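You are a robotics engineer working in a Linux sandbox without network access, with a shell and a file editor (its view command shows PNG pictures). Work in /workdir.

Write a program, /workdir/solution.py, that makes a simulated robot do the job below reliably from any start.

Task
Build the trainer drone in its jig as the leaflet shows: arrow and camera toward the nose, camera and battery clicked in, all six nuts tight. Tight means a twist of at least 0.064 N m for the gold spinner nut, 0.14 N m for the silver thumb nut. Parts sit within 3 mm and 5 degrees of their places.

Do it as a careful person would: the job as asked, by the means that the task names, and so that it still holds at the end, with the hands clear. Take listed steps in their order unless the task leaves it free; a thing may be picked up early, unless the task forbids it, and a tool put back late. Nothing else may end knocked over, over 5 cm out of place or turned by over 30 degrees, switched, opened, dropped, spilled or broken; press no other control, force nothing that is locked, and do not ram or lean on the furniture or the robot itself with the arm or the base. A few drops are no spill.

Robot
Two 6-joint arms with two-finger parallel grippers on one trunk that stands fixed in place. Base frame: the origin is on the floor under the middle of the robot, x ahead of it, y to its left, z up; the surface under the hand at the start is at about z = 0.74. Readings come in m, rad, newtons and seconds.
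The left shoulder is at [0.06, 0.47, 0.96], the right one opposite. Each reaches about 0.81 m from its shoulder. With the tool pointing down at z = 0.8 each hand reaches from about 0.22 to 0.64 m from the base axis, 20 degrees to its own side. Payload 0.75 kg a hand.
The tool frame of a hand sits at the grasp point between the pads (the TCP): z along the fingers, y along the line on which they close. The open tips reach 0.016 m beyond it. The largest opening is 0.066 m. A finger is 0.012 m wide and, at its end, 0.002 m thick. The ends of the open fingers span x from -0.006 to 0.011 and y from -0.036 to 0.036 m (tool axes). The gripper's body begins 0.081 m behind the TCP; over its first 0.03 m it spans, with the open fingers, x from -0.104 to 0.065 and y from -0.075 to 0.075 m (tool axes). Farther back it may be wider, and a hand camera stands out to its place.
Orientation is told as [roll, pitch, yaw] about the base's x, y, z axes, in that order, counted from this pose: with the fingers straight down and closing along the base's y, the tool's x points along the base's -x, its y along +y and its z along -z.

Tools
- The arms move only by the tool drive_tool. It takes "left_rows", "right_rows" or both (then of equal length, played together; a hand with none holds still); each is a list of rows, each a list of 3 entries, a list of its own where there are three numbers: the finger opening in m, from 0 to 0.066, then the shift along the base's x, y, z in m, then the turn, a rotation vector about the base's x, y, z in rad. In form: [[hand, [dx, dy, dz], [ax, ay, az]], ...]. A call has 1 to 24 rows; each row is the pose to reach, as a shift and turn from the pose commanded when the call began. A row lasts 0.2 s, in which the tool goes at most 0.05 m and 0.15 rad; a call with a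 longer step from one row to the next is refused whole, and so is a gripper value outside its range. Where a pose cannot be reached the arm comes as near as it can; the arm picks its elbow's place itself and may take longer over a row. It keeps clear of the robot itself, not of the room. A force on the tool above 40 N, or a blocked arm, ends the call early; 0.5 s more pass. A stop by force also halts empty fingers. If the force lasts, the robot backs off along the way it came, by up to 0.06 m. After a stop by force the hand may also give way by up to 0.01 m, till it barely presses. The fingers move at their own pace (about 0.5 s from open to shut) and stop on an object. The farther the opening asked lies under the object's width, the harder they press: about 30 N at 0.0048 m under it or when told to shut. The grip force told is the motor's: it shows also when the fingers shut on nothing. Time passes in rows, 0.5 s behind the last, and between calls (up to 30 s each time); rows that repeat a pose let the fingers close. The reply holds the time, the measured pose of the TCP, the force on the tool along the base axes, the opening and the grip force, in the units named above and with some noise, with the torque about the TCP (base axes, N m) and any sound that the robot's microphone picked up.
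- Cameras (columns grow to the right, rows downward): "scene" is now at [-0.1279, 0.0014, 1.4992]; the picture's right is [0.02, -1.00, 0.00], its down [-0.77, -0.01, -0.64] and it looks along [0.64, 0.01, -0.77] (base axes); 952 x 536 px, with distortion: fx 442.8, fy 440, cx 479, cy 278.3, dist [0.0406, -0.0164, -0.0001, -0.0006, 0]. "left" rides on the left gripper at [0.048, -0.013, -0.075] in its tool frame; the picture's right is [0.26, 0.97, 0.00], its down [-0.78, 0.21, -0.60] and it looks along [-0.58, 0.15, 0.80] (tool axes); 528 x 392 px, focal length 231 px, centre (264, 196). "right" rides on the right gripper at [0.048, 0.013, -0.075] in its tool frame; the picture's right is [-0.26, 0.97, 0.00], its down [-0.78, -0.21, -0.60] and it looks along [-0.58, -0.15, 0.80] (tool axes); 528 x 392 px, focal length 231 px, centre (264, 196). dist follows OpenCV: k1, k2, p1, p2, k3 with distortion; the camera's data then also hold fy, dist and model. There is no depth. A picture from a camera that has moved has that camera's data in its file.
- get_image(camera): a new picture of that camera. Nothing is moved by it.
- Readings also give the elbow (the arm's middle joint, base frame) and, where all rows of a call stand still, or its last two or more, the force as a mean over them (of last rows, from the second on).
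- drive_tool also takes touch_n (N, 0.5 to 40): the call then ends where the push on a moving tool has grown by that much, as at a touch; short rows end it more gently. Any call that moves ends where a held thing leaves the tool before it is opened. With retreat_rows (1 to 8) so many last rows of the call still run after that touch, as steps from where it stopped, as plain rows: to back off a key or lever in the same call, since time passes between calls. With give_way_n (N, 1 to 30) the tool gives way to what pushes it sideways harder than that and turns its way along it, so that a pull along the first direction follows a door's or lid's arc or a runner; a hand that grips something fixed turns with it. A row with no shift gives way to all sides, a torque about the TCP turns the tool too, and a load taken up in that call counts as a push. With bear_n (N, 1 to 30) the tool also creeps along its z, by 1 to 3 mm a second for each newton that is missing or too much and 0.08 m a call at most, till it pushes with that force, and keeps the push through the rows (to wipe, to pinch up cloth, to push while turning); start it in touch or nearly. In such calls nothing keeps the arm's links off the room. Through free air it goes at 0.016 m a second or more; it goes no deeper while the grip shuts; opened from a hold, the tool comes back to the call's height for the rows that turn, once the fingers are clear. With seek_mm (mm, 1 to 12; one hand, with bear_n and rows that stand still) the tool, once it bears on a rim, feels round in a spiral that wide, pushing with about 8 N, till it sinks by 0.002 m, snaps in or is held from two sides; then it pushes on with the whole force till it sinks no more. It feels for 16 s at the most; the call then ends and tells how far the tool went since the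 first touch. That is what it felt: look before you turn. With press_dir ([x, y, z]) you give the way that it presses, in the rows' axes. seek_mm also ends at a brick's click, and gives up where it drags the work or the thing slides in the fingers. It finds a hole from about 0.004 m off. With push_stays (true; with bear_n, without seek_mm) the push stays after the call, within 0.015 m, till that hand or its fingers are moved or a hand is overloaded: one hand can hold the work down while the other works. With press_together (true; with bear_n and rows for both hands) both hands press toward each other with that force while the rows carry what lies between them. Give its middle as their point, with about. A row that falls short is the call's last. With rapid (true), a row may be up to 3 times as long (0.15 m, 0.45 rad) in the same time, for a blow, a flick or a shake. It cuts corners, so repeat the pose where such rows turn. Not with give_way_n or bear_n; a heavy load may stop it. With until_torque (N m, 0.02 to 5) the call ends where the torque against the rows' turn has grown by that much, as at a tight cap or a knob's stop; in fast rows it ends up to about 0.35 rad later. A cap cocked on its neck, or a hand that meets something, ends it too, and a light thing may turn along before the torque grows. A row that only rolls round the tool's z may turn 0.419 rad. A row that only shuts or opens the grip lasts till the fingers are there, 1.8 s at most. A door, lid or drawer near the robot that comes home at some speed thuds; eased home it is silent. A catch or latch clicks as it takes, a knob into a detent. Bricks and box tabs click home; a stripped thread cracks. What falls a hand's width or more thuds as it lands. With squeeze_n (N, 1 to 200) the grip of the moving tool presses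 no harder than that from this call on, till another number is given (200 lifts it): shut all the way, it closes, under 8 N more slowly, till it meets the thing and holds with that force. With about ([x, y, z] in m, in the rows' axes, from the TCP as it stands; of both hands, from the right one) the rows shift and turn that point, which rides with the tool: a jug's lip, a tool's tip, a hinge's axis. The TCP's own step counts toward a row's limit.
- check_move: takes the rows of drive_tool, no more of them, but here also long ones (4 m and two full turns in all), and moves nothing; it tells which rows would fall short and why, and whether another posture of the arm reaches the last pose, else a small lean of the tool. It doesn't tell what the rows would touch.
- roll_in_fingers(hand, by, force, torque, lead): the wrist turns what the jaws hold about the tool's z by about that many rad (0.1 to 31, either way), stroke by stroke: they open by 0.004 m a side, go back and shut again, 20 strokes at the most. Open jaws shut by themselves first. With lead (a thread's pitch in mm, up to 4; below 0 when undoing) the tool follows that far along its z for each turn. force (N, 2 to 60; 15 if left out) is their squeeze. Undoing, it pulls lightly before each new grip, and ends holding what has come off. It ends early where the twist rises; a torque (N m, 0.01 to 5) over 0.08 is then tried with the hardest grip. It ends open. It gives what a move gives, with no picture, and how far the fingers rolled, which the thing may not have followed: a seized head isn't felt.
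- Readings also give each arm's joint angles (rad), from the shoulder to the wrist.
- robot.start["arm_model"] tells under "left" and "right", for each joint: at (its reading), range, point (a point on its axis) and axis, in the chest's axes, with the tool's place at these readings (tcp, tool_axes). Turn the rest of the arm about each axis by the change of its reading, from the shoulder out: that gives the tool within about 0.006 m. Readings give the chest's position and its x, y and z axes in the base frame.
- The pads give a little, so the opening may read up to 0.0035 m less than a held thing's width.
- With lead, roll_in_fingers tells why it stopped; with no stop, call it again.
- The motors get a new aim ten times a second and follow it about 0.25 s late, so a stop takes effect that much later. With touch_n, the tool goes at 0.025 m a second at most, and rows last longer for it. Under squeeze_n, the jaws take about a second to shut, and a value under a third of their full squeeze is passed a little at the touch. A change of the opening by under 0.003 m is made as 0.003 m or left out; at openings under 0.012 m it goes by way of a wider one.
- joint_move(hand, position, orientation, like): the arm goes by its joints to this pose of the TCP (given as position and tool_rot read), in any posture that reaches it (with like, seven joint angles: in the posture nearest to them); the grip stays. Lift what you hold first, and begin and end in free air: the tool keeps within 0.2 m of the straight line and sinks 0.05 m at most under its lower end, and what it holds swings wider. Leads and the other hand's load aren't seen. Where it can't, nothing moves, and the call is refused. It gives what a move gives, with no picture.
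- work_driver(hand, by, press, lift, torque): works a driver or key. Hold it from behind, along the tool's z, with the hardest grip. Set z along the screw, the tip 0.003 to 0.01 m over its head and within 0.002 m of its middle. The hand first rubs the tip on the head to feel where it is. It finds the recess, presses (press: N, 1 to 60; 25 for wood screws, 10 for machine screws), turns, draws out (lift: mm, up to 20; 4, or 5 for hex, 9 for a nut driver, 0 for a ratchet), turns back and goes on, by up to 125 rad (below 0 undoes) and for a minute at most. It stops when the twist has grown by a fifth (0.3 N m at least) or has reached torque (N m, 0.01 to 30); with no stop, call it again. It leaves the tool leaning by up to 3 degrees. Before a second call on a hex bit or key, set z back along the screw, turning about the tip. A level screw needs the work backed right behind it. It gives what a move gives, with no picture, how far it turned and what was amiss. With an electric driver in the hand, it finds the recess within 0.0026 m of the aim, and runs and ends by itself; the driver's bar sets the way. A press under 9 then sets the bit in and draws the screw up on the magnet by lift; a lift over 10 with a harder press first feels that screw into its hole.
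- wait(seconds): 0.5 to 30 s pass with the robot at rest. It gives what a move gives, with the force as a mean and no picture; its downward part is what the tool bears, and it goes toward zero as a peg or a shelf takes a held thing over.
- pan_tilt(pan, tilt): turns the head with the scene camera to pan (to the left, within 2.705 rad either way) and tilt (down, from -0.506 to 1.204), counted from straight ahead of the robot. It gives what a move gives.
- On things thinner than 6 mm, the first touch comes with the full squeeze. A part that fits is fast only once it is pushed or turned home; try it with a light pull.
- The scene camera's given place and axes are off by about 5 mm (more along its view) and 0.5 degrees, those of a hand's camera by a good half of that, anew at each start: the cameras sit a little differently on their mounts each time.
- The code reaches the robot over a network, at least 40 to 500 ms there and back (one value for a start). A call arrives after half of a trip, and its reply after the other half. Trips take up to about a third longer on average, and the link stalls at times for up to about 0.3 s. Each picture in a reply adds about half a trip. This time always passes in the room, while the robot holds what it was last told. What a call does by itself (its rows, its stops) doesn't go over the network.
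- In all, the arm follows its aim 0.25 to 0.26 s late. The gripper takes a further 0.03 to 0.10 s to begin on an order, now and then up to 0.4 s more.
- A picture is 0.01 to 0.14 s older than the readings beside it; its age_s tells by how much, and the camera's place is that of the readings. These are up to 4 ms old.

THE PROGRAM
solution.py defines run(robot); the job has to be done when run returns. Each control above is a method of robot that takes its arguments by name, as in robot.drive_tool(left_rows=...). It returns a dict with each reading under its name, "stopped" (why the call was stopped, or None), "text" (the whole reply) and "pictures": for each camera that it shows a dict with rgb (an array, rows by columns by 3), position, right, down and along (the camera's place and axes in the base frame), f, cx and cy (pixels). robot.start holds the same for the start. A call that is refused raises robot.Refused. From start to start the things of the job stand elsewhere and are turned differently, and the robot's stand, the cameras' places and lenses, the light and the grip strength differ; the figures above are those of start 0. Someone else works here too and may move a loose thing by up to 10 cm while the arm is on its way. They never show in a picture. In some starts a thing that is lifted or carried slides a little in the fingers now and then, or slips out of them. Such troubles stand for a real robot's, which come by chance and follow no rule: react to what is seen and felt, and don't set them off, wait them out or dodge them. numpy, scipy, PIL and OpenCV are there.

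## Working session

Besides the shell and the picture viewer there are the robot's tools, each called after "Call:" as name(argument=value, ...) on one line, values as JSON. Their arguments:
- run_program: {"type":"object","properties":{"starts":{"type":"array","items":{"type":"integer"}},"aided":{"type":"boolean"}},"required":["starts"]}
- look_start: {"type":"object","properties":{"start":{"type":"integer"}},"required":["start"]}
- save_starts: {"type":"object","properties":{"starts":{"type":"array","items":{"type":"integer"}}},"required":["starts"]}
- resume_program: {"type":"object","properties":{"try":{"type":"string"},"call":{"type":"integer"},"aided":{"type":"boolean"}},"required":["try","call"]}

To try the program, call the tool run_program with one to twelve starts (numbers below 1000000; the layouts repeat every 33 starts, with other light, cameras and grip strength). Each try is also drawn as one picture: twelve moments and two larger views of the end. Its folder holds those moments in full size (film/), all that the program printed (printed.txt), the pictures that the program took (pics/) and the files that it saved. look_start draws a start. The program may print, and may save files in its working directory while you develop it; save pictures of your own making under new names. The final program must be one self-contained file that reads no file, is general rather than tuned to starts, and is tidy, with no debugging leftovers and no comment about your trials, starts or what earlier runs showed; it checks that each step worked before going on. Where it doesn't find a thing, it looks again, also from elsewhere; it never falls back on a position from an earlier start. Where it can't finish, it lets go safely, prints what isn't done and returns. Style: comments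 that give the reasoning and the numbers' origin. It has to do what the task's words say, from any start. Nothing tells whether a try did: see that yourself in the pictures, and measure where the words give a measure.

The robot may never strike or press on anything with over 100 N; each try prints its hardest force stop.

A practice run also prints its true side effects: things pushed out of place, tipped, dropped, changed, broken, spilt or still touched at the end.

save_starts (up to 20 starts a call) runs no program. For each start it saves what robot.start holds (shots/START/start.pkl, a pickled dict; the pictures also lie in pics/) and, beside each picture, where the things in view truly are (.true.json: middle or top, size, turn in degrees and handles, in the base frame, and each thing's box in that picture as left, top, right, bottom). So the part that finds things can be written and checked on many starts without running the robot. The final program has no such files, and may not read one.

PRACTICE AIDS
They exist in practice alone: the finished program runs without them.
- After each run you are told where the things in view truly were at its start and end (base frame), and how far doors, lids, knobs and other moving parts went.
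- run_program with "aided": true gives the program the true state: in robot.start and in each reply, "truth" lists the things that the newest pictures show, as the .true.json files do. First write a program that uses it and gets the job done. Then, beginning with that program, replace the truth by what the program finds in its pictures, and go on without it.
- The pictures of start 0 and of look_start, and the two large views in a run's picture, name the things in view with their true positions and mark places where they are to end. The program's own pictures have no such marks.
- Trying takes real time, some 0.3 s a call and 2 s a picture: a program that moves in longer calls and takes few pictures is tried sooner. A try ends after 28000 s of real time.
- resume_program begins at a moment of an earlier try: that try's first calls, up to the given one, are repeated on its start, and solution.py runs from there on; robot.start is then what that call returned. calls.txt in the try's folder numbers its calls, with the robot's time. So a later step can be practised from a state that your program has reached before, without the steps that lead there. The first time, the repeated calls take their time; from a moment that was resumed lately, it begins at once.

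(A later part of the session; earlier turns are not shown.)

```bash
cd /workdir; cat dev/view.py dev/parts.py
```

```text
from shape import *
from paints import *
#--


class View:
    """A picture as from a pinhole camera at pose T, with colours relative to the bare table's."""

    def __init__(self, picture, white, T=None):
        rgb = picture['rgb']
        self.f, self.centre = picture['f'], np.array([picture['cx'], picture['cy']]) - 0.5
        if 'dist' in picture:
            K = np.array([[self.f, 0, self.centre[0]], [0, picture['fy'], self.centre[1]], [0, 0, 1]])
            pinhole = K.copy()
            pinhole[1, 1] = self.f
            maps = cv2.initUndistortRectifyMap(K, np.array(picture['dist'], float), None, pinhole,
                                               rgb.shape[1::-1], cv2.CV_32FC1)
            rgb = cv2.remap(rgb, *maps, cv2.INTER_CUBIC, borderMode=cv2.BORDER_REPLICATE)
        self.rgb, self.white = rgb, np.float32(white)
        self.size = np.array(rgb.shape[1::-1])
        self.T = camera_pose(picture) if T is None else T
        self.covered = np.zeros(rgb.shape[:2], np.uint8)

    @property
    def eye(self):
        return self.T[:3, 3]

    @property
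    def image(self):
        return self.rgb / self.white

    def cropped(self, centre, radius):
        """The part of the picture that shows a ball, or None if there is none."""
        uv = self.pixels(centre + radius * np.array([(x, y, z) for x in (-1, 1) for y in (-1, 1) for z in (-0.4, 0.6)]))
        (u0, v0), (u1, v1) = np.clip([uv.min(0), uv.max(0)], 0, self.size).astype(int)
        if min(u1 - u0, v1 - v0) < 12:
            return None
        view = copy.copy(self)
        view.rgb, view.covered = self.rgb[v0:v1, u0:u1], self.covered[v0:v1, u0:u1]
        view.centre, view.size = self.centre - (u0, v0), np.array([u1 - u0, v1 - v0])
        return view

    def mask(self, bodies):
        """Marks the pixels that bodies cover."""
        mask = np.zeros(self.rgb.shape[:2], np.uint8)
        for shape, T in bodies:
            for low, high, _, _ in shape.solids:
                corners = apply(T, np.vstack([low, high]))
                if ((corners - self.eye) @ self.T[:3, 2]).min() > 0:
                    uv = np.clip(self.pixels(corners), -9999, 9999)
                    cv2.fillConvexPoly(mask, cv2.convexHull(np.rint(uv).astype(np.int32)), 1)
        return mask

    def pixels(self, points):
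        c = (points - self.eye) @ self.T[:3, :3]
        return c[..., :2] / np.maximum(c[..., 2:], 1e-4) * self.f + self.centre

    def rays(self, uv):
        xy = (np.asarray(uv, float) - self.centre) / self.f
        return unit(np.concatenate([xy, np.ones_like(xy[..., :1])], -1)) @ self.T[:3, :3].T

    def at_height(self, uv, z):
        d = self.rays(uv)
        return self.eye + d * (z - self.eye[2]) / np.minimum(d[..., 2:], -1e-3)

    def shows(self, uv, margin=2):
        inside = np.all((uv >= margin) & (uv <= self.size - 1 - margin), -1)
        u, v = np.moveaxis(np.clip(np.rint(uv), 0, self.size - 1).astype(int), -1, 0)
        return inside & (self.covered[v, u] == 0)

    def colours(self, uv):
        """The colours at a table of image points (rows, columns, 2)."""
        return cv2.remap(self.rgb, uv.astype(np.float32), None, cv2.INTER_LINEAR, borderMode=cv2.BORDER_REPLICATE) / self.white

    def cast(self, bodies, uv):
        """For each pixel: the distance, the body and its solid (-1: none), and the paint seen there."""
        rays = self.rays(uv)
        far = np.full(len(rays), np.inf)
        body, solid, paint = (np.full(len(rays), v) for v in (-1, -1, UNKNOWN))
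        for i, (shape, T) in enumerate(bodies):
            to = apply(T, shape.middle) - self.eye
            near = np.flatnonzero(to @ to - (rays @ to) ** 2 < shape.radius ** 2)
            if len(near):
                t, which = shape.cast(apply(inv(T), self.eye), rays[near] @ T[:3, :3])
                hit = t < far[near]
                near, which = near[hit], which[hit]
                far[near], body[near], solid[near], paint[near] = t[hit], i, which, shape.paint[which]
        return far, body, solid, paint


def camera_pose(picture):
    axes = np.array([picture[k] for k in ('right', 'down', 'along')], float).T
    u, _, vt = np.linalg.svd(axes)
    return pose(u @ vt, picture['position'])


class Outline:
    """Points along the edges of a shape that a view should show, and the image edges found across them."""

    def __init__(self, view, shape, T, others, most):
        eye = apply(inv(T), view.eye)
        front1, front2 = (((eye - shape.a) * n).sum(1) > 0 for n in (shape.n1, shape.n2))
        edge = np.flatnonzero((front1 != front2) | (front1 & shape.sharp))
        a, b = (view.pixels(apply(T, p[edge])) for p in (shape.a, shape.b))
        length = np.minimum(norm(b - a), 600.0) * np.all((np.maximum(a, b) > 0) & (np.minimum(a, b) < view.size), 1)
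        ends = np.cumsum(length)
        step = max(1.5, ends[-1] / (3 * most))
        at = np.arange(step / 2, ends[-1], step)
        k = np.searchsorted(ends, at)
        edge, share = edge[k], 1 - (ends[k] - at) / length[k]
        points = shape.a[edge] + (shape.b - shape.a)[edge] * share[:, None]
        across = unit((b - a)[k] @ [[0, -1], [1, 0]])
        uv = view.pixels(apply(T, points))
        keep = np.flatnonzero(view.shows(uv))
        sides = np.vstack([uv[keep] + s * across[keep] for s in (-0.3, 0.3)])
        _, body, solid, paint = (x.reshape(2, -1) for x in view.cast([(shape, T)] + others, sides))
        own = (body == 0) & (solid == shape.owner[edge[keep]])
        keep, paint = keep[own.any(0)], paint[:, own.any(0)]
        self.view, self.paints, self.step = view, paint, step
        self.edge, self.share = edge[keep], share[keep]
        self.points, self.uv, self.across = points[keep], uv[keep], across[keep]
        # A stripe of paint under 1.5 px wide blurs into its neighbours, and its edges count for little.
        wider = view.cast([(shape, T)] + others, np.vstack([self.uv + s * self.across for s in (-1.5, 1.5)]))[3]
        self.weight = CONTRAST[paint[0], paint[1]] * np.where((wider.reshape(2, -1) == paint).all(0), 1, 0.3)

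    def search(self, reach):
        """Keeps, for each point, the few image edges within reach whose two sides suit its paints best."""
        offsets = np.arange(-2 * reach - 4, 2 * reach + 5) / 2
        line = self.uv[:, None] + offsets[:, None] * self.across[:, None]
        along = (self.across @ [[0, -1], [1, 0]])[:, None]
        profile = sum(self.view.colours(line + s * along) for s in (-1, 0, 1)) / 3
        slope = norm(profile[:, 5:-1] + profile[:, 4:-2] - profile[:, 2:-4] - profile[:, 1:-5]) / 2
        before, here, after = slope[:, :-2], slope[:, 1:-1], slope[:, 2:]
        peak = (here > before) & (here >= after) & self.view.shows(line[:, 4:-4], 1)
        where = offsets[4:-4] + 0.25 * (after - before) / np.maximum(2 * here - before - after, 1e-6)
        behind, ahead = profile[:, 1:-7], profile[:, 7:-1]
        strength = (here / (0.15 + (behind + ahead).mean(2) / 2)) ** 2
        worth = peak * strength / (strength + 0.15 ** 2)
        worth *= suits(behind, self.paints[0][:, None]) * suits(ahead, self.paints[1][:, None])
        best = np.argsort(-worth, 1)[:, :4]
        self.worth, self.found = np.take_along_axis(worth, best, 1), np.take_along_axis(where, best, 1)
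        self.found[self.worth == 0] = 0

    def pull(self, points, spread):
        """The mean gap from each projected point to the image edges near it, and the trust in it (0 to 1)."""
        gaps = self.found - ((self.view.pixels(points) - self.uv) * self.across).sum(1)[:, None]
        w = self.worth * np.exp(-0.5 * (gaps / spread) ** 2)
        total = w.sum(1)
        return (w * gaps).sum(1) / (total + 1e-9), total / (total + 0.15)

    def jacobian(self, points, centre):
        """How far the points move across their edges (px) for a shift and a turn about a centre."""
        c = (points - self.view.eye) @ self.view.T[:3, :3]
        g = np.column_stack([self.across, -(self.across * c[:, :2]).sum(1) / c[:, 2]]) * self.view.f / c[:, 2:]
        g = g @ self.view.T[:3, :3].T
        return np.hstack([g, np.cross(points - centre, g)])


def fit(views, shape, T, others, sd, reaches=(6, 3, 2), most=300, prior=None):
    """Moves a shape from pose T onto the image edges.

    sd (shifts, then turns, in the world's axes) is how far it is expected to lie from the prior pose.
    Returns the pose, the share of its outline that was found, and that outline's length in px.
    """
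    prior = T if prior is None else prior
    stiffness = np.diag(1 / np.square(sd))
    match = length = 0.0
    for reach in reaches:
        outlines = [o for o in (Outline(v, shape, T, others, most) for v in views) if len(o.uv) > 5]
        if not outlines:
            return T, 0.0, 0.0
        for o in outlines:
            o.search(reach)
        for spread in np.geomspace(0.6 * reach, max(0.6, 0.2 * reach), 5):
            centre = apply(T, shape.middle)
            away = np.r_[centre - apply(prior, shape.middle), turn_of(T[:3, :3] @ prior[:3, :3].T)]
            H, g, match, length = stiffness.copy(), -stiffness @ away, 0.0, 0.0
            for o in outlines:
                points = apply(T, o.points)
                gap, trust = o.pull(points, spread)
                J = o.jacobian(points, centre)
                # Neighbouring points share their errors: some 6 px of edge count as one measurement.
                w = trust * o.weight * min(1.0, o.step / 6) / (0.7 * spread) ** 2
                H += J.T @ (J * w[:, None])
                g += J.T @ (gap * w)
                match += trust @ o.weight * o.step
                length += o.weight.sum() * o.step
            d = np.linalg.solve(H, g)
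            T = shifted(turned(T, rot(d[3:]), centre), d[:3])
    return T, match / max(length, 1e-6), length
from view import *
#--
# The kit as measured in the cameras' pictures, in mm. Each part's z runs up from its underside as it sits in the
# drone, and x runs to the tail (for a motor arm: out to the motor).
TABLE = 0.74
STUD_X, MOTOR_X, SOCKET_X = 52.0, 123.5, -74.5
DECK, PLATE, BAR, TUBE, MOTOR, HUB = 24.0, 2.5, 5.0, 31.0, 25.0, 7.0
STUD_TOP, SHAFT_TOP = 54.0, 41.0


def hole(x, y, z0, z1, r, paint=BLACK):
    """A bore, drawn as a plug that just shows at both ends."""
    return rod(x, y, z0 - 0.02, z1 + 0.02, r, paint, sides=12)


def fence(x, y, long_x, long_y, thick, z0, z1, bevel, paint):
    """Four walls round a pocket of half sizes x and y."""
    half = [wall(x, x + thick, long_x, z0, z1, bevel, paint)] + spun([wall(y, y + thick, long_y, z0, z1, bevel, paint)], 90)
    return half + spun(half, 180)


def jig_solids():
    def tab(inner, half, mid, degrees):
        return spun([wall(inner, inner + 3.8, half, DECK, DECK + 6, 2, ORANGE, mid)], degrees)

    solids = [box(-112, 112, -112, 112, 0, 8, BEIGE), box(-92.4, 68.3, -32.4, 32.4, 8, DECK, GREY)]
    solids += tab(64.6, 14, 0, 0) + tab(88.2, 14, 0, 180)
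    for s in (-1, 1):
        solids += [rod(-83.1, s * 83.1, 8, DECK + PLATE, 12.5, RED), rod(83.1, s * 83.1, 8, DECK + PLATE, 12.5, SLATE)]
        solids += tab(28.45, 7.8, s * 67.7, s * 90) + tab(28.45, 7.8, -s * 52.9, s * 90)
    return solids


def bottom_solids():
    solids = [box(-88, 64, -28, 28, 0, PLATE, CARBON)]
    solids += [rod(x, 0, PLATE, STUD_TOP, 2.4, STEEL, sides=12) for x in (-STUD_X, STUD_X)]
    for degrees in (45, 135, 225, 315):
        solids += spun([rod(r, 0, PLATE, 7.0, 2.0, STEEL, sides=8) for r in (17.1, 31.1)], degrees)
    return solids + moved(fence(9.4, 11.5, 8.9, 8.4, 2.8, PLATE, 8.0, 1.0, YELLOW), pose(None, (SOCKET_X * MM, 0, 0)))


def arm_solids(sleeve, ring):
    m = MOTOR_X
    return [box(10.6, m - 8, -6.9, 6.9, 0, BAR, CARBON), hole(17.1, 0, 0, BAR, 2.2), hole(31.1, 0, 0, BAR, 2.2),
            box(52.2, 97.0, -6.95, 6.95, BAR, 11.4, sleeve), rod(m, 0, 0, BAR, 15.1, CARBON),
            rod(m, 0, BAR, 7.5, 15.2, ring), rod(m, 0, 7.5, 23, 13.5, BLACK), rod(m, 0, 23, MOTOR, 13.6, ring),
            rod(m, 0, MOTOR, MOTOR + 0.02, 11.4, UNKNOWN), rod(m, 0, MOTOR, SHAFT_TOP, 2.4, STEEL, sides=12)]


def clamp_solids():
    solids = [box(-61, 61, -24, 24, 0, 2, CLAMP)]
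    for s in (-1, 1):
        solids += [rod(s * STUD_X, 0, 2, TUBE, 5.7, RED), hole(s * STUD_X, 0, 0, TUBE, 2.8)]
        solids += [rod(s * 15.25, y, 2, 11.5, 1.2, STEEL, sides=6) for y in (-15.25, 15.25)]
    return solids


def camera_solids():
    lens = moved([rod(0, 0, 8.7, 17.8, 6.7, BLACK)], pose(rot_y(-math.pi / 2), (0, 0, 16.4 * MM)))
    screws = moved([hole(0, 0, -10.6, 10.6, 1.7, UNKNOWN)], pose(rot_x(math.pi / 2), (0, 0, 16.4 * MM)))
    return [box(-8.7, 8.7, -10.6, 10.6, 0, 26.7, YELLOW)] + lens + screws


def board_solids():
    solids = [box(-18.55, 18.55, -18.55, 18.55, 2.9, 14.4, GREEN), box(-8.4, 8.4, -8.4, 8.4, 14.4, 15.7, BLACK),
              box(12.3, 18.6, -4, 4, 14.4, 16.2, WHITE), box(0.4, 7.6, -2.35, 2.35, 15.7, 15.75, WHITE),
              prism([(-8.6, 0), (0.4, -6.3), (0.4, 6.3)], 15.7, 15.75, WHITE)]
    for s in (-1, 1):
        solids.append(box(-6, 6, s * 12, s * 18, 14.4, 16.4, CREAM))
        for y in (-15.25, 15.25):
            solids += [rod(s * 15.25, y, 0, 16.3, 3.7, BLUE, sides=12), hole(s * 15.25, y, 0, 16.3, 1.5)]
    return solids


def tray_solids():
    return ([box(-63, 63, -22, 22, 0, PLATE, CARBON), box(-4.2, 4.2, -6.1, 6.1, PLATE, PLATE + 0.3, YELLOW)]
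            + [hole(x, 0, 0, PLATE, 3.0, UNKNOWN) for x in (-STUD_X, STUD_X)]
            + fence(36.5, 18, 14.4, 20, 3.1, PLATE, 10, 1.1, TEAL))


def battery_solids():
    return [box(-35.3, 35.3, -17, 17, 0, 31.3, GREY), box(-27.8, 27.8, -12.7, 12.7, 31, 32, ORANGE),
            box(-30, 30, -17.5, 17.5, 9.6, 24.7, ORANGE)]


def thumb_solids():
    return [rod(0, 0, 0, 3, 6, SILVER), rod(0, 0, 3, 13, 9.8, SILVER), hole(0, 0, 0, 13, 2.5)]


def spinner_solids():
    profile = [(0, 6.9), (10, 6.9), (13.4, 5.9), (18.4, 3.0), (19.8, 0.8)]
    return ([rod(0, 0, z0, z1, r0, GOLD, r1, 16) for (z0, r0), (z1, r1) in zip(profile, profile[1:])]
            + [hole(0, 0, 0, 1, 2.5)])


def propeller_solids(paint, hand):
    # Sections of a blade: its radius, then y and z of the low edge and of the high edge.
    sections = [(6, -4.2, 1.9, 4.5, 6.1), (14, -5.9, 1.3, 7.9, 6.6), (24, -8.1, 1.4, 11.3, 6.7),
                (34, -8.0, 2.1, 11.4, 6.7), (46, -7.1, 3.1, 8.8, 6.0), (56, -5.8, 4.0, 4.9, 5.6), (63.5, -2.0, 4.8, -1.3, 4.8)]
    blade = []
    for (x0, a0, za0, b0, zb0), (x1, a1, za1, b1, zb1) in zip(sections, sections[1:]):
        ring = np.array([(x0, a0, za0), (x1, a1, za1), (x1, b1, zb1), (x0, b0, zb0)])[::hand] * (1, hand, 1)
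        blade.append(loft(ring - (0, 0, 0.3), ring + (0, 0, 0.3), paint))
    return [rod(0, 0, 0, HUB, 6.3, paint), hole(0, 0, 0, HUB, 2.55, UNKNOWN)] + blade + spun(blade, 120) + spun(blade, 240)


def rack_solids():
    half = [box(28, 40, -121, 121, 0, 10, WOOD), box(-28, 28, 112, 121, 0, 6, WOOD)]
    return half + spun(half, 180)


def peg_board_solids():
    return [box(-84, 84, -84, 84, 0, 6, WOOD)] + [peg for x in (-67, 67) for y in (-67, 67) for peg in (
        rod(x, y, 6, 20, 4.5, WOOD, sides=12), rod(x, y, 20, 25, 2, STEEL, sides=6))]


def leaflet_solids():
    """An A3 sheet on a board that leans back."""
    low, high = ([(x, -210, z), (x + 3, -210, z), (x + 3, 210, z), (x, 210, z)] for x, z in ((0, 0), (142, 265)))
    return [loft(low, high, PAPER)]


UPRIGHT = [np.eye(3)]
ON_SIDE = [rot_x(math.pi / 2), rot_x(-math.pi / 2)]
ON_END = [rot_y(math.pi / 2), rot_y(-math.pi / 2)]
UPTURNED = [rot_x(math.pi)]


def across(axis, x, y, z, width, cost=0.0):
    """A place to grip: the fingers close on a point along an axis of the part (0, 1, 2)."""
    return [(np.array([x, y, z]) * MM, np.eye(3)[axis] * s, width * MM, cost) for s in (-1, 1)]


def round_about(x, z, width, cost=0.0, ways=24):
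    """Places to grip an upright cylinder, from all sides."""
    return [(np.array([x, 0, z]) * MM, rot_z(2 * math.pi * k / ways)[0], width * MM, cost) for k in range(ways)]


# A hold that costs this much or more is too uncertain for fitting a part, but will do to bring it nearer.
ROUGH = 2.0


def askew(holds, degrees, width):
    """The same holds with the fingers turned about the part's z, where the reach allows no square grip."""
    return [(centre, rot_z(math.radians(degrees) * s) @ axis, width * MM, ROUGH + degrees / 45)
            for centre, axis, _, _ in holds for s in (-1, 1)]


BOARD_HOLDS = across(1, 0, 0, 8.5, 37.1) + across(0, 0, 0, 8.5, 37.1, 0.1)
BOARD_HOLDS += askew(BOARD_HOLDS, 15, 43) + askew(BOARD_HOLDS, 30, 50) + askew(BOARD_HOLDS[:2], 45, 50.5)
TRAY_HOLDS = [hold for x in (-13, 0, 13) for z in (4.0, 6.5) for hold in across(1, x, 0, z, 44, abs(x) / 100 + z / 40)]
TRAY_HOLDS += askew(across(1, -6, 0, 6.5, 44) + across(1, 6, 0, 6.5, 44), 25, 56)
ARM_HOLDS = (across(1, 62, 0, 6.5, 13.9) + across(1, 84, 0, 6.5, 13.9, 0.1) + round_about(MOTOR_X, 15, 27, 0.6))
PROP_HOLDS = [(rot_z(k * 2 * math.pi / 3) @ c, rot_z(k * 2 * math.pi / 3) @ a, w, cost) for k in range(3)
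              for z, cost in ((2.0, 0), (3.5, 0.1), (5.0, 0.4), (6.2, 0.8)) for c, a, w, _ in across(1, 7.5, 0, z, 13)]


class Kind:
    """A sort of part.

    key: the paint by which it is spotted. fold: how often it repeats round its z (0: it is round).
    rests: how it usually lies; falls: how else it may lie after a fall. slants: it may lie on other things.
    sure: the share of its outline that a true sighting shows at the least. holds: where it can be gripped.
    """

    def __init__(self, name, solids, key, fold=1, rests=UPRIGHT, falls=(), slants=False, sure=0.54, holds=()):
        self.name, self.shape, self.key, self.fold, self.slants = name, Shape(solids), key, fold, slants
        self.rests, self.falls, self.sure, self.holds = list(rests), list(falls), sure, holds
        if fold != 1:
            self.shape.middle[:2] = 0
            self.shape.radius = norm(np.vstack([self.shape.a, self.shape.b]) - self.shape.middle).max()

    def resting(self, R, xy=(0, 0)):
        """Its pose when it lies on the table, turned by R, with its middle over xy."""
        corners = np.vstack([self.shape.a, self.shape.b]) @ R.T
        return pose(R, (*(xy - (R @ self.shape.middle)[:2]), TABLE - corners[:, 2].min()))


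JIG = Kind('jig', jig_solids(), RED)
RACK = Kind('rack', rack_solids(), WOOD, 2, sure=0.44)
PEG_BOARD = Kind('peg board', peg_board_solids(), WOOD, 4, sure=0.48)
LEAFLET = Kind('leaflet', leaflet_solids(), PAPER)
BOTTOM = Kind('bottom plate', bottom_solids(), YELLOW, falls=ON_SIDE, slants=True, sure=0.5,
              holds=round_about(-STUD_X, 36, 4.8) + round_about(STUD_X, 36, 4.8, 0.2))
RED_ARM = Kind('red motor arm', arm_solids(RED, CRIMSON), RED, falls=ON_SIDE, sure=0.45, holds=ARM_HOLDS)
GREY_ARM = Kind('grey motor arm', arm_solids(SLATE, SILVER), SLATE, falls=ON_SIDE, holds=ARM_HOLDS)
CLAMP_PLATE = Kind('clamp plate', clamp_solids(), RED, 2, falls=ON_SIDE, slants=True,
                   holds=round_about(-STUD_X, 18, 11.4) + round_about(STUD_X, 18, 11.4))
CAMERA = Kind('camera', camera_solids(), YELLOW, rests=ON_SIDE + UPRIGHT, falls=ON_END + UPTURNED,
              holds=across(1, 0, 0, 17, 21.2) + across(0, -4.55, 0, 16.4, 26.5, 0.3) + across(2, 0, 0, 13.35, 26.7))
BOARD = Kind('autopilot board', board_solids(), BLUE, falls=ON_SIDE + ON_END + UPTURNED, holds=BOARD_HOLDS)
TRAY = Kind('battery plate', tray_solids(), TEAL, 2, falls=UPTURNED, slants=True, holds=TRAY_HOLDS)
THUMB_NUT = Kind('thumb nut', thumb_solids(), SILVER, 0, falls=ON_SIDE[:1], sure=0.62,
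                 holds=round_about(0, 8, 19.6) + round_about(0, 11, 19.6, 0.6))
BATTERY = Kind('battery', battery_solids(), ORANGE, 2, falls=ON_SIDE[:1] + UPTURNED,
               holds=[hold for x in (-15, 0, 15) for hold in across(1, x, 0, 19, 34.5, abs(x) / 40)] + across(2, 0, 0, 16, 32))
BLUE_PROP = Kind('blue propeller', propeller_solids(BLUE, 1), BLUE, 3, slants=True, sure=0.65, holds=PROP_HOLDS)
WHITE_PROP = Kind('white propeller', propeller_solids(WHITE, -1), WHITE, 3, slants=True, sure=0.68, holds=PROP_HOLDS)
SPINNER = Kind('spinner nut', spinner_solids(), GOLD, 0, rests=ON_SIDE[:1] + UPRIGHT, sure=0.55,
               holds=round_about(0, 6.5, 13.8))
# In the order in which they are looked for: a large or vivid part explains away what might pass for a plainer one.
KIT = {BOTTOM: 1, CLAMP_PLATE: 1, TRAY: 1, BLUE_PROP: 2, WHITE_PROP: 2, BATTERY: 1, RED_ARM: 2, GREY_ARM: 2,
       BOARD: 1, CAMERA: 1, SPINNER: 4, THUMB_NUT: 2}
```

```bash
cd /workdir; cat dev/arm.py dev/find.py dev/hand.py dev/calib.py
```

```text
from parts import *
#--
# Both arms, from robot.start["arm_model"]: waist, shoulder, elbow, forearm roll, wrist pitch, wrist roll.
SHOULDER = {'left': np.array([0.0598, 0.47, 0.96]), 'right': np.array([0.0598, -0.47, 0.96])}
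MIRROR = {'left': -1, 'right': 1}
UPPER_ARM, CRANK, FOREARM, WRIST = math.hypot(0.3, 0.06), math.atan2(0.06, 0.3), 0.3, 0.2
# The joints' ranges, less a margin for their offsets and slack. The elbow and the wrist also keep a bend, as
# near a straight joint a small step of the tool is a large one for the arm.
LOWEST = np.array([-1.2, -0.9, 0.58, -2.0, 0.25, -2.95])
HIGHEST = np.array([1.9, 1.19, 2.6, 2.0, 2.1, 2.95])
DOWN = np.diag([-1.0, 1.0, -1.0])
WIDEST = 0.066


def forward(side, q):
    s = MIRROR[side]
    upper = rot_z(s * q[0]) @ rot_y(q[1])
    fore = upper @ rot_y(q[2])
    R = fore @ rot_z(s * q[3]) @ rot_y(q[4]) @ rot_z(s * q[5])
    return pose(R, SHOULDER[side] + upper @ (0.06, 0, 0.3) + fore[:, 2] * FOREARM + R[:, 2] * WRIST)


def inverse(side, T):
    """The joint angles for one tool pose or a stack of them. Out of reach, the elbow comes out straight."""
    s, R = MIRROR[side], T[..., :3, :3]
    w = T[..., :3, 3] - R[..., 2] * WRIST - SHOULDER[side]
    d = np.clip(norm(w), 0.05, UPPER_ARM + FOREARM - 1e-9)
    waist = np.arctan2(w[..., 1], w[..., 0])
    shoulder = (np.arctan2(norm(w[..., :2]), w[..., 2]) - CRANK
                - np.arccos((UPPER_ARM ** 2 + d ** 2 - FOREARM ** 2) / (2 * UPPER_ARM * d)))
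    elbow = CRANK + np.arccos((d ** 2 - UPPER_ARM ** 2 - FOREARM ** 2) / (2 * UPPER_ARM * FOREARM))
    ca, sa, cb, sb = (f(a)[..., None] for a in (waist, shoulder + elbow) for f in (np.cos, np.sin))
    out, y = ca * R[..., 0, :] + sa * R[..., 1, :], ca * R[..., 1, :] - sa * R[..., 0, :]
    x, z = cb * out - sb * R[..., 2, :], sb * out + cb * R[..., 2, :]
    return np.stack([s * waist, shoulder, elbow, s * np.arctan2(y[..., 2], x[..., 2]),
                     np.arccos(np.clip(z[..., 2], -1, 1)), s * np.arctan2(z[..., 1], -z[..., 0])], -1)


def tool_turn(heading, lean):
    """The tool leaning from straight down toward a heading, with its camera on the low side."""
    return rot_z(heading) @ rot_y(-lean) @ DOWN


# A finger in sections along the tool's z: z, then its x and its y (from the inner face of the tip), in mm.
FINGER_SECTIONS = np.array([(16, -1.75, 8.19, 0, 1.17), (-28, -18.1, 16.8, 4.53, 20.6), (-42, -23.3, 19.8, 6.0, 25.5),
                            (-62, -31, 22, 8.0, 27.5), (-82, -22, 21, 9.0, 28)])


def finger_solids(width):
    rings = [[(x0, y0, z), (x1, y0, z), (x1, y1, z), (x0, y1, z)] for z, x0, x1, y0, y1 in FINGER_SECTIONS]
    one = [loft(low, high, FINGER) for high, low in zip(rings, rings[1:])]
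    one += moved([rod(0, 0, 7, 26, 9.5, FINGER, sides=12)], pose(rot_x(-math.pi / 2), (17.5 * MM, 0, -52 * MM)))
    one = moved(one, pose(None, (0, width / 2, 0)))
    return one + [(low[::-1] * (1, -1, 1), high[::-1] * (1, -1, 1), paint, smooth) for low, high, paint, smooth in one]
from arm import *
#--
BINS = 8


class Pattern:
    """The edges of a resting part as seen from above, round the spot that its key paint marks."""

    def __init__(self, kind, R):
        T = kind.resting(R)
        above = View({'rgb': np.zeros((800, 800, 3), np.uint8), 'f': 3000.0, 'cx': 400.5, 'cy': 400.5}, 1, pose(DOWN, (0, 0, 2.5)))
        o = Outline(above, kind.shape, T, [], 400)
        vivid = np.where(o.paints == UNKNOWN, -1, SCATTER[o.paints] + 0.2 * abs(LIGHT[o.paints] - 1))
        paints = np.where(vivid[0] > vivid[1], *o.paints)
        # Edges are drawn by their weight, and every paint gets a share however little of it there is.
        share = np.cumsum(o.weight * (o.weight > 0.5) * (paints != UNKNOWN) / np.sqrt(np.bincount(paints)[paints]))
        k = np.searchsorted(share, (np.arange(64) + 0.5) / 64 * share[-1])
        points, keyed = apply(T, o.points[k]), paints[k] == kind.key
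        # Of several patches of the key paint, the one nearest its first edge is taken.
        first = points[np.argmax(keyed)]
        self.anchor = points[keyed & (norm(points - first) < 0.045)].mean(0)
        self.spot = points[keyed & (norm(points - first) < 0.045)] - self.anchor
        self.points, self.paints = points - self.anchor, paints[k]
        self.along = unit((kind.shape.b - kind.shape.a)[o.edge[k]]) @ R.T
        self.T, self.radius = shifted(T, -self.anchor), norm(self.points[:, :2]).max()
        upright = R[2, 2] > 0.9
        self.period = 2 * math.pi / (kind.fold or 1e6) if upright else 2 * math.pi


PATTERNS = {}


class Finder:
    """Tries a part at all places and turns in one view, with edges and paints smeared so that a near miss scores."""

    def __init__(self, view):
        self.view, self.cache, self.explained = view, {}, np.zeros_like(view.covered)
        image = cv2.GaussianBlur(view.image, (0, 0), 0.7)
        gx, gy = (cv2.Sobel(image, -1, *d, scale=0.125) for d in ((1, 0), (0, 1)))
        xx, xy, yy = (gx * gx).sum(2), (gx * gy).sum(2), (gy * gy).sum(2)
        strength = (xx + yy) / (0.15 + image.mean(2)) ** 2
        strength = strength / (strength + 0.05 ** 2) * (view.covered == 0)
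        angle = np.arctan2(2 * xy, xx - yy)
        self.edges = np.stack([strength * np.maximum(0, np.cos(angle - 2 * math.pi * k / BINS)) ** 2
                               for k in range(BINS)]).astype(np.float32)

    def smeared(self, paint, reach):
        if (paint, reach) not in self.cache:
            disc = cv2.getStructuringElement(cv2.MORPH_ELLIPSE, (2 * reach + 1,) * 2)
            if paint is None:
                layers = np.stack([cv2.blur(cv2.dilate(e, disc), (3, 3)) for e in self.edges])
            else:
                layers = cv2.dilate(likeness(self.view.image, paint).astype(np.float32) * (self.view.covered == 0), disc)
            self.cache[paint, reach] = layers.astype(np.float16)
        return self.cache[paint, reach]

    def lookup(self, points):
        uv = self.view.pixels(points)
        u, v = np.moveaxis(np.clip(np.rint(uv), 0, self.view.size - 1).astype(int), -1, 0)
        return u, v, self.view.shows(uv, 0)

    def score(self, pattern, places, turns, reach):
        """The score of each place (rows) at each turn (columns); edges out of sight count for a little."""
        points = np.einsum('tij,pj->tpi', turns, pattern.points)
        u, v, shown = self.lookup(places[:, None, None] + points)
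        middle = places.mean(0) + points
        d = self.view.pixels(middle + MM * np.einsum('tij,pj->tpi', turns, pattern.along)) - self.view.pixels(middle)
        bins = np.rint(np.arctan2(d[..., 0], -d[..., 1]) * BINS / math.pi).astype(int) % BINS
        value = self.smeared(None, reach)[bins, v, u].astype(np.float32)
        for paint in np.unique(pattern.paints):
            k = pattern.paints == paint
            value[..., k] *= 0.15 + 0.85 * self.smeared(paint, reach)[v[..., k], u[..., k]].astype(np.float32)
        return np.where(shown, value, 0.25).mean(2)

    def guesses(self, kind, R, centre, span, count, lift=0.0, apart=0.5):
        """The likeliest distinct poses of a kind that rests as R, with its key paint within span of a centre.

        Poses in one place count as distinct when they are turned apart by so many rad.
        """
        name = kind, R.round(3).tobytes()
        if name not in PATTERNS:
            PATTERNS[name] = Pattern(kind, R)
        pattern = PATTERNS[name]
        pixel = norm(self.view.eye - (*centre, TABLE)) / self.view.f
        step = max(1.5 * pixel, 0.035 * pattern.radius, 1.5 * MM)
        reach = int(np.clip(round(step / pixel), 1, 5))
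        x, y = (np.arange(c - s, c + s, step) for c, s in zip(centre, np.broadcast_to(span, 2)))
        places = np.stack([*np.meshgrid(x, y), np.full((len(y), len(x)), pattern.anchor[2] + lift)], -1).reshape(-1, 3)
        u, v, shown = self.lookup(places)
        places = places[shown & (self.explained[v, u] == 0)]
        # Only the places that have edges of the key paint round them are worth turning the part on.
        a, r = np.arange(12) * math.pi / 6, np.resize(np.quantile(norm(pattern.spot[:, :2]), (0.3, 0.7)), 12)
        u, v, _ = self.lookup(places[:, None] + np.column_stack([r * np.cos(a), r * np.sin(a), 0 * a]))
        edge = self.smeared(None, reach).max(0)
        promise = (self.smeared(kind.key, reach + 1)[v, u].astype(np.float32) * edge[v, u]).mean(1)
        yaws = np.arange(0, pattern.period, 1.6 * step / pattern.radius)
        turns = np.array([rot_z(yaw) for yaw in yaws])
        order = np.argsort(-promise)[:30000 // len(yaws)]
        places = places[order[promise[order] > 0.12]]
        if not len(places):
            return []
        # Edge directions are worked out once for each patch of the table.
        patch = np.unique(np.rint(places[:, :2] / 0.06), axis=0, return_inverse=True)[1].ravel()
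        scores = np.zeros((len(places), len(yaws)))
        for k in range(patch.max() + 1):
            scores[patch == k] = self.score(pattern, places[patch == k], turns, reach)
        found = []
        while len(found) < count and scores.max() > 0.3:
            i, j = np.unravel_index(scores.argmax(), scores.shape)
            found.append((scores[i, j], pose(turns[j], places[i]) @ pattern.T))
            scores[np.ix_(norm(places - places[i]) < max(0.012, 0.3 * pattern.radius),
                          abs(wrap(yaws - yaws[j], pattern.period)) < apart)] = 0
        return found
from find import *
#--


class Trouble(Exception):
    """Something did not go as it should; the step is to be looked at afresh."""


def reachable(q):
    return np.all((q > LOWEST) & (q < HIGHEST), -1)


def between(A, B, share):
    return pose(rot(share * turn_of(B[:3, :3] @ A[:3, :3].T)) @ A[:3, :3], A[:3, 3] + share * (B[:3, 3] - A[:3, 3]))


def gap(A, B):
    """How far apart two poses are: in m, and in rad."""
    return norm(A[:3, 3] - B[:3, 3]), norm(turn_of(A[:3, :3] @ B[:3, :3].T))


class Hand:
    """One arm, steered by where its tool truly is: the joints' readings plus their calibrated offsets."""

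    def __init__(self, robot, side):
        self.robot, self.side = robot, side
        self.calibrate(np.zeros(15))
        self.trim = np.zeros((3, 6))
        self.take(robot.start)
        self.opening = WIDEST
        self.aim = self.reading
        self.synced = False
        self.told_mount = self.mount = inv(self.reading) @ camera_pose(robot.start['pictures'][side])
        self.white = None

    def calibrate(self, errors):
        """errors: the joints' offsets, a shift of the shoulder, and a shift and a turn of the tool on its wrist."""
        self.errors, self.offsets = errors, errors[:6]
        self.base, self.tip = pose(None, errors[6:9]), pose(rot(errors[12:]), errors[9:12])

    def tool_at(self, q):
        return self.base @ forward(self.side, q) @ self.tip

    def joints_for(self, T):
        return inverse(self.side, inv(self.base) @ T @ inv(self.tip))

    def take(self, reply):
        side = self.side
        turn = Rotation.from_euler('xyz', reply[side + '_tool_rot']).as_matrix()
        self.reading = pose(turn @ DOWN, reply[side + '_position'])
        self.width, self.reply = reply[side + '_width'], reply

    @property
    def q(self):
        return inverse(self.side, self.reading) + self.offsets

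    @property
    def T(self):
        return self.tool_at(self.q)

    def lag(self, q, way):
        """How far each joint comes to rest from its aim, after moving up (way 1), down (-1) or not at all (0).

        Sag and friction were measured in free air; the shoulder's both grow with the reach.
        """
        reach = norm(forward(self.side, q)[:2, 3] - SHOULDER[self.side][:2])
        sag = np.array([0, 7 + 40 * reach, 5, -1, 0.5, 0]) / 1000
        friction = np.array([2.5, 11 + 18 * reach, 5, 2, 4.5, 2.2]) / 1000
        return sag - way * friction + self.trim[np.rint(way).astype(int), range(6)]

    def send(self, aims, **options):
        """Plays a list of aims for the joints. Returns why it was stopped, or None."""
        poses, last = [], self.aim
        for q in aims:
            T = forward(self.side, q - self.offsets)
            shift, turn = gap(T, last)
            # A row may take 0.05 m and 0.15 rad.
            rows = int(max(shift / 0.048, turn / 0.145)) + 1
            poses += [between(last, T, (k + 1) / rows) for k in range(rows)]
            last = T
        for first in range(0, len(poses), 24):
            chunk = poses[first:first + 24]
            rows = [[self.opening, (T[:3, 3] - self.aim[:3, 3]).tolist(), turn_of(T[:3, :3] @ self.aim[:3, :3].T).tolist()]
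                    for T in chunk]
            self.take(self.robot.drive_tool(**{self.side + '_rows': rows}, **options))
            self.aim = chunk[-1]
            if self.reply['stopped']:
                print('STOP', self.side, self.reply['text'])
                self.lose_aim()
                return self.reply['stopped']
        return None

    def lose_aim(self):
        """After a stop the robot's aim is not known; it can only lie within the joints' slack."""
        self.aim = forward(self.side, self.q - self.offsets - self.lag(self.q, np.zeros(6)))
        self.synced = False

    def sync(self, q=None):
        """A joint move, in free air, sets the robot's aim outright."""
        q = self.q if q is None else q
        aim = q - self.offsets - self.lag(q, np.zeros(6))
        T = forward(self.side, aim)
        self.take(self.robot.joint_move(hand=self.side, position=T[:3, 3].tolist(), like=np.insert(aim, 2, 0).tolist(),
                                        orientation=Rotation.from_matrix(T[:3, :3] @ DOWN).as_euler('xyz').tolist()))
        self.aim, self.synced = T, not self.reply['stopped']

    def follow(self, path, free=True, **options):
        """Takes the joints along a path, each aim leading by the joint's lag, and leaves them in the middle of
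        their slack, where they don't creep. Free moves also refine the lags."""
        start, way, aims = self.q, np.zeros(6), []
        path = np.vstack([start, path])
        moves = np.ptp(path, axis=0) > 0.0008
        for before, q in zip(path, path[1:]):
            way = np.where(moves & (abs(q - before) > 1e-5), np.sign(q - before), way)
            if not aims:
                aims.append(start - self.lag(start, 0.8 * way))
            aims.append(q - self.lag(q, way))
        stopped = self.send(aims + [aims[-1]] * 2 + [path[-1] - self.lag(path[-1], np.zeros(6))], **options)
        if free and not stopped and self.synced:
            gain = np.array([0.15, 0.35, 0.08, 0.08, 0.08, 0.08]) * (way != 0)
            self.trim[way.astype(int), range(6)] += gain * np.clip(self.q - path[-1], -0.01, 0.01)
        return stopped

    def line(self, goal, speed=0.1, start=None):
        """Joint angles along the straight way to a pose, row by row, slowing toward the end."""
        start = self.T if start is None else start
        shift, turn = gap(goal, start)
        rows = int(1.5 * max(shift, 0.2 * turn) / (0.2 * speed)) + 1
        shares = np.sin(np.arange(1, rows + 1) / rows * math.pi / 2)
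        return self.joints_for(np.array([between(start, goal, s) for s in shares]))

    def go(self, goal, speed=0.1, **options):
        return self.follow(self.line(goal, speed), **options)

    def swing(self, q, start=None):
        """Joint angles along the way to q that turns all joints evenly."""
        start = self.q if start is None else start
        rows = int(np.max(abs(q - start) / (0.06, 0.06, 0.09, 0.12, 0.12, 0.125))) + 2
        return start + (q - start) * (np.arange(1, rows + 1) / rows)[:, None]

    def settle(self, goal, within, tries=5, point=(0, 0, 0), height=1.5 * MM):
        """Nudges the tool until a point that rides with it is near enough to its goal. Returns the miss across."""
        for k in range(tries + 1):
            miss = apply(self.T, point) - apply(goal, point)
            if (norm(miss[:2]) < within and abs(miss[2]) < height) or k == tries:
                return norm(miss[:2])
            if self.go(goal, 0.03):
                raise Trouble('the hand was stopped')

    def set_opening(self, opening, rows=4, **options):
        self.opening = float(np.clip(opening, 0, WIDEST))
        self.take(self.robot.drive_tool(**{self.side + '_rows': [[self.opening, [0, 0, 0], [0, 0, 0]]] * rows}, **options))
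        if self.reply['stopped']:
            print('STOP', self.side, self.reply['text'])
            self.lose_aim()

    def look(self):
        return Shot(self, self.robot.get_image(camera=self.side)['pictures'][self.side])

    def viewpoint(self, target, distance, R, uv=(264, 80)):
        """The tool's pose, turned by R, from which its camera shows a point at a pixel and a distance."""
        ray = unit(np.array([(uv[0] - 264) / 231, (uv[1] - 196) / 231, 1]))
        return pose(R, target - R @ apply(self.mount, ray * distance))


def table_colour(view):
    """The bare table fills most of the bench in any picture; the brighter half of it is out of the shadows."""
    grid = np.stack([*np.meshgrid(np.arange(0.28, 0.72, 0.01), np.arange(-0.5, 0.5, 0.01)), np.full((100, 44), TABLE)], -1)
    uv = view.pixels(grid)
    colours = view.colours(uv)[view.shows(uv)]
    light = colours.mean(1)
    return np.median(colours[light >= np.median(light)], 0) if len(light) > 100 else None


class Shot(View):
    """A hand camera's picture, with the fingers in it marked as covered."""

    def __init__(self, hand, picture):
        super().__init__(picture, 1.0)
        self.hand, self.width = hand, hand.width
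        self.joints = inverse(hand.side, self.T @ inv(hand.told_mount))
        self.fingers = Shape(finger_solids(hand.width))
        self.place()
        self.table = table_colour(self)
        if hand.white is not None:
            self.white = hand.white

    def place(self):
        """Works out the camera's pose by the hand's present calibration."""
        self.tool = self.hand.tool_at(self.joints + self.hand.offsets)
        self.T = self.tool @ self.hand.mount
        self.covered = cv2.dilate(self.mask([(self.fingers, self.tool)]), np.ones((5, 5), np.uint8))

    def bare(self, T=None):
        """The same picture with nothing marked as covered, for things that lie in front of the fingers."""
        view = copy.copy(self)
        view.covered, view.T = np.zeros_like(self.covered), self.T if T is None else T
        return view
from hand import *
from scipy.optimize import least_squares
#--
FLAT = np.array([0.01, 0.01, 0.002, 0.015, 0.015, 0.2])


def fit_mount(hand, shots):
    """Finds where the camera truly sits from the outlines of the fingertips, which move by a known amount."""
    views, outlines = [shot.bare(hand.told_mount) for shot in shots], []
    for view in views:
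        o = Outline(view, view.fingers, np.eye(4), [], 100)
        # Only the straight last 34 mm of a finger are modelled well.
        o.weight = o.weight * (o.points[:, 2] > -18 * MM)
        o.search(24)
        outlines.append(o)
    steps = np.arange(-8, 8.1) * MM
    shifts = np.stack(np.meshgrid(steps, steps, steps), -1).reshape(-1, 3)
    score = -0.5 * (norm(shifts) / 0.003) ** 2
    for o in outlines:
        k = o.weight > 0
        moves = shifts @ o.jacobian(o.points, 0)[k, :3].T
        score += (o.worth[k] * np.exp(-0.5 * ((o.found[k] - moves[..., None]) / 2) ** 2)).max(2).sum(1)
    T, stiffness = pose(None, shifts[score.argmax()]), np.diag(1 / np.array([0.003] * 3 + [0.006] * 3) ** 2)
    for reach in (5, 4, 3, 2, 2):
        H, g = stiffness.copy(), -stiffness @ np.r_[T[:3, 3], turn_of(T)]
        for view in views:
            o = Outline(view, view.fingers, T, [], 300)
            o.search(reach)
            points, spread = apply(T, o.points), 0.4 * reach
            miss, trust = o.pull(points, spread)
            J = o.jacobian(points, T[:3, 3])
            w = trust * o.weight * (o.points[:, 2] > -18 * MM) * min(1.0, o.step / 6) / spread ** 2
            H += J.T @ (J * w[:, None])
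            g += J.T @ (miss * w)
        d = np.linalg.solve(H, g)
        T = shifted(turned(T, rot(d[3:]), T[:3, 3]), d[:3])
    return inv(T) @ hand.told_mount


# How large the errors of an arm may be: the large joints are off by a degree, the wrist's by three.
ARM_ERRORS = np.array([0.025, 0.012, 0.015, 0.06, 0.06, 0.06] + [0.003] * 3 + [0.0015] * 3 + [0.005] * 3)


def fit_arms(hands, sightings, guess):
    """Calibrates the arms so that all sightings of the jig agree, and returns the jig's pose.

    A sighting is a hand, its joints' readings and the jig's pose in the frame of its camera.
    guess is where the scene camera saw the jig.
    """
    def misses(x):
        for hand, errors in zip(hands, x[3:].reshape(-1, 15)):
            hand.calibrate(errors.copy())
        back = inv(pose(rot_z(x[2]), (x[0], x[1], TABLE)))
        E = np.array([back @ hand.tool_at(q + hand.offsets) @ hand.mount @ seen for hand, q, seen in sightings])
        # A sighting is good to some 0.5 mm and 3 mrad, the scene camera to 8 mm and 6 mrad.
        return np.r_[E[:, :3, 3].ravel() / 0.0005, Rotation.from_matrix(E[:, :3, :3]).as_rotvec().ravel() / 0.003,
                     x[3:] / np.tile(ARM_ERRORS, len(hands)), (x[:3] - first[:3]) / (0.008, 0.008, 0.006)]

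    first = np.r_[guess[:2, 3], yaw_of(guess), np.concatenate([hand.errors for hand in hands])]
    x = least_squares(misses, first, x_scale=0.01, max_nfev=8).x
    x = least_squares(misses, x, x_scale=0.01, max_nfev=8, loss='soft_l1', f_scale=2.0).x
    fit_arms.res = misses(x)[:6 * len(sightings)].reshape(2, -1, 3)
    return pose(rot_z(x[2]), (x[0], x[1], TABLE))


def park(hand):
    """The joints with the hand drawn in beside the bench, out of the scene camera's and the other hand's way."""
    return hand.joints_for(pose(tool_turn(0.3 * MIRROR[hand.side], 0), SHOULDER[hand.side] + (0.22, 0, 0.03)))


def bearing(hand, point):
    return math.atan2(*(point[:2] - SHOULDER[hand.side][:2])[::-1])


def outlook(hand, target, distance, R, uv, lowest):
    """The joints for a look at a point: the tool turned by R, and leaning out as far as the reach demands."""
    out = bearing(hand, target)
    for lean in np.arange(0, 1.2, 0.05):
        T = hand.viewpoint(target, distance, rot(lean * np.array([math.sin(out), -math.cos(out), 0])) @ R, uv)
        q = hand.joints_for(T)
        if reachable(q) and q[2] > 0.8 and T[2, 3] > lowest:
            return q
    return None


# Looks at the jig that turn every joint: heading, lean and roll (rad), distance (m), and the fingers' opening.
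JIG_LOOKS = [(0, 0.45, 0, 0.30, WIDEST), (-0.7, 0.45, 0.2, 0.26, WIDEST), (-1.4, 0.2, -0.3, 0.26, 0.03),
             (0, 0.75, 0, 0.24, WIDEST), (0, 0.3, 0, 0.20, 0.045), (0.7, 0.45, -0.2, 0.26, WIDEST),
             (1.4, 0.2, 0.3, 0.26, 0.03), (0.3, 0.9, 0, 0.32, WIDEST)]


def calibrate(hands, guess):
    """Has each hand look at the jig from all round. Returns the jig's pose and the pictures."""
    jig, seen, taken = guess, [], []
    for hand in hands:
        s, middle, shots = MIRROR[hand.side], jig[:3, 3] + 0.02 * UP, []
        for heading, lean, roll, distance, opening in JIG_LOOKS:
            R = rot_z(bearing(hand, middle) + s * heading) @ rot_y(-lean) @ rot_x(s * roll) @ DOWN
            q = outlook(hand, middle, distance, R, (264, 90), TABLE + 0.12)
            if q is None:
                continue
            hand.opening = opening
            hand.follow(hand.swing(q))
            shot = hand.look()
            shots.append(shot)
            hand.white = np.median([x.table for x in shots if x.table is not None], 0).astype(np.float32)
            for x in shots:
                x.white = hand.white
            guesses = [jig] + [T for _, T in Finder(shot).guesses(JIG, np.eye(3), jig[:2, 3], 0.16, 2)]
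            T, match, _ = max((fit([shot], JIG.shape, T, [], [0.02] * 3 + [0.08] * 3, (10, 6, 3, 2)) for T in guesses),
                              key=lambda found: found[1])
            if match > 0.5:
                seen.append((hand, shot.joints, inv(shot.T) @ T))
                jig = fit_arms(hands, seen, guess)
        if sum(h is hand for h, _, _ in seen) < 3:
            raise Trouble(f'the {hand.side} hand does not see the jig')
        hand.mount, hand.opening = fit_mount(hand, shots), WIDEST
        jig = fit_arms(hands, seen, guess)
        taken += shots
        hand.follow(hand.swing(park(hand)))
    for shot in taken:
        shot.place()
    return jig, taken
```

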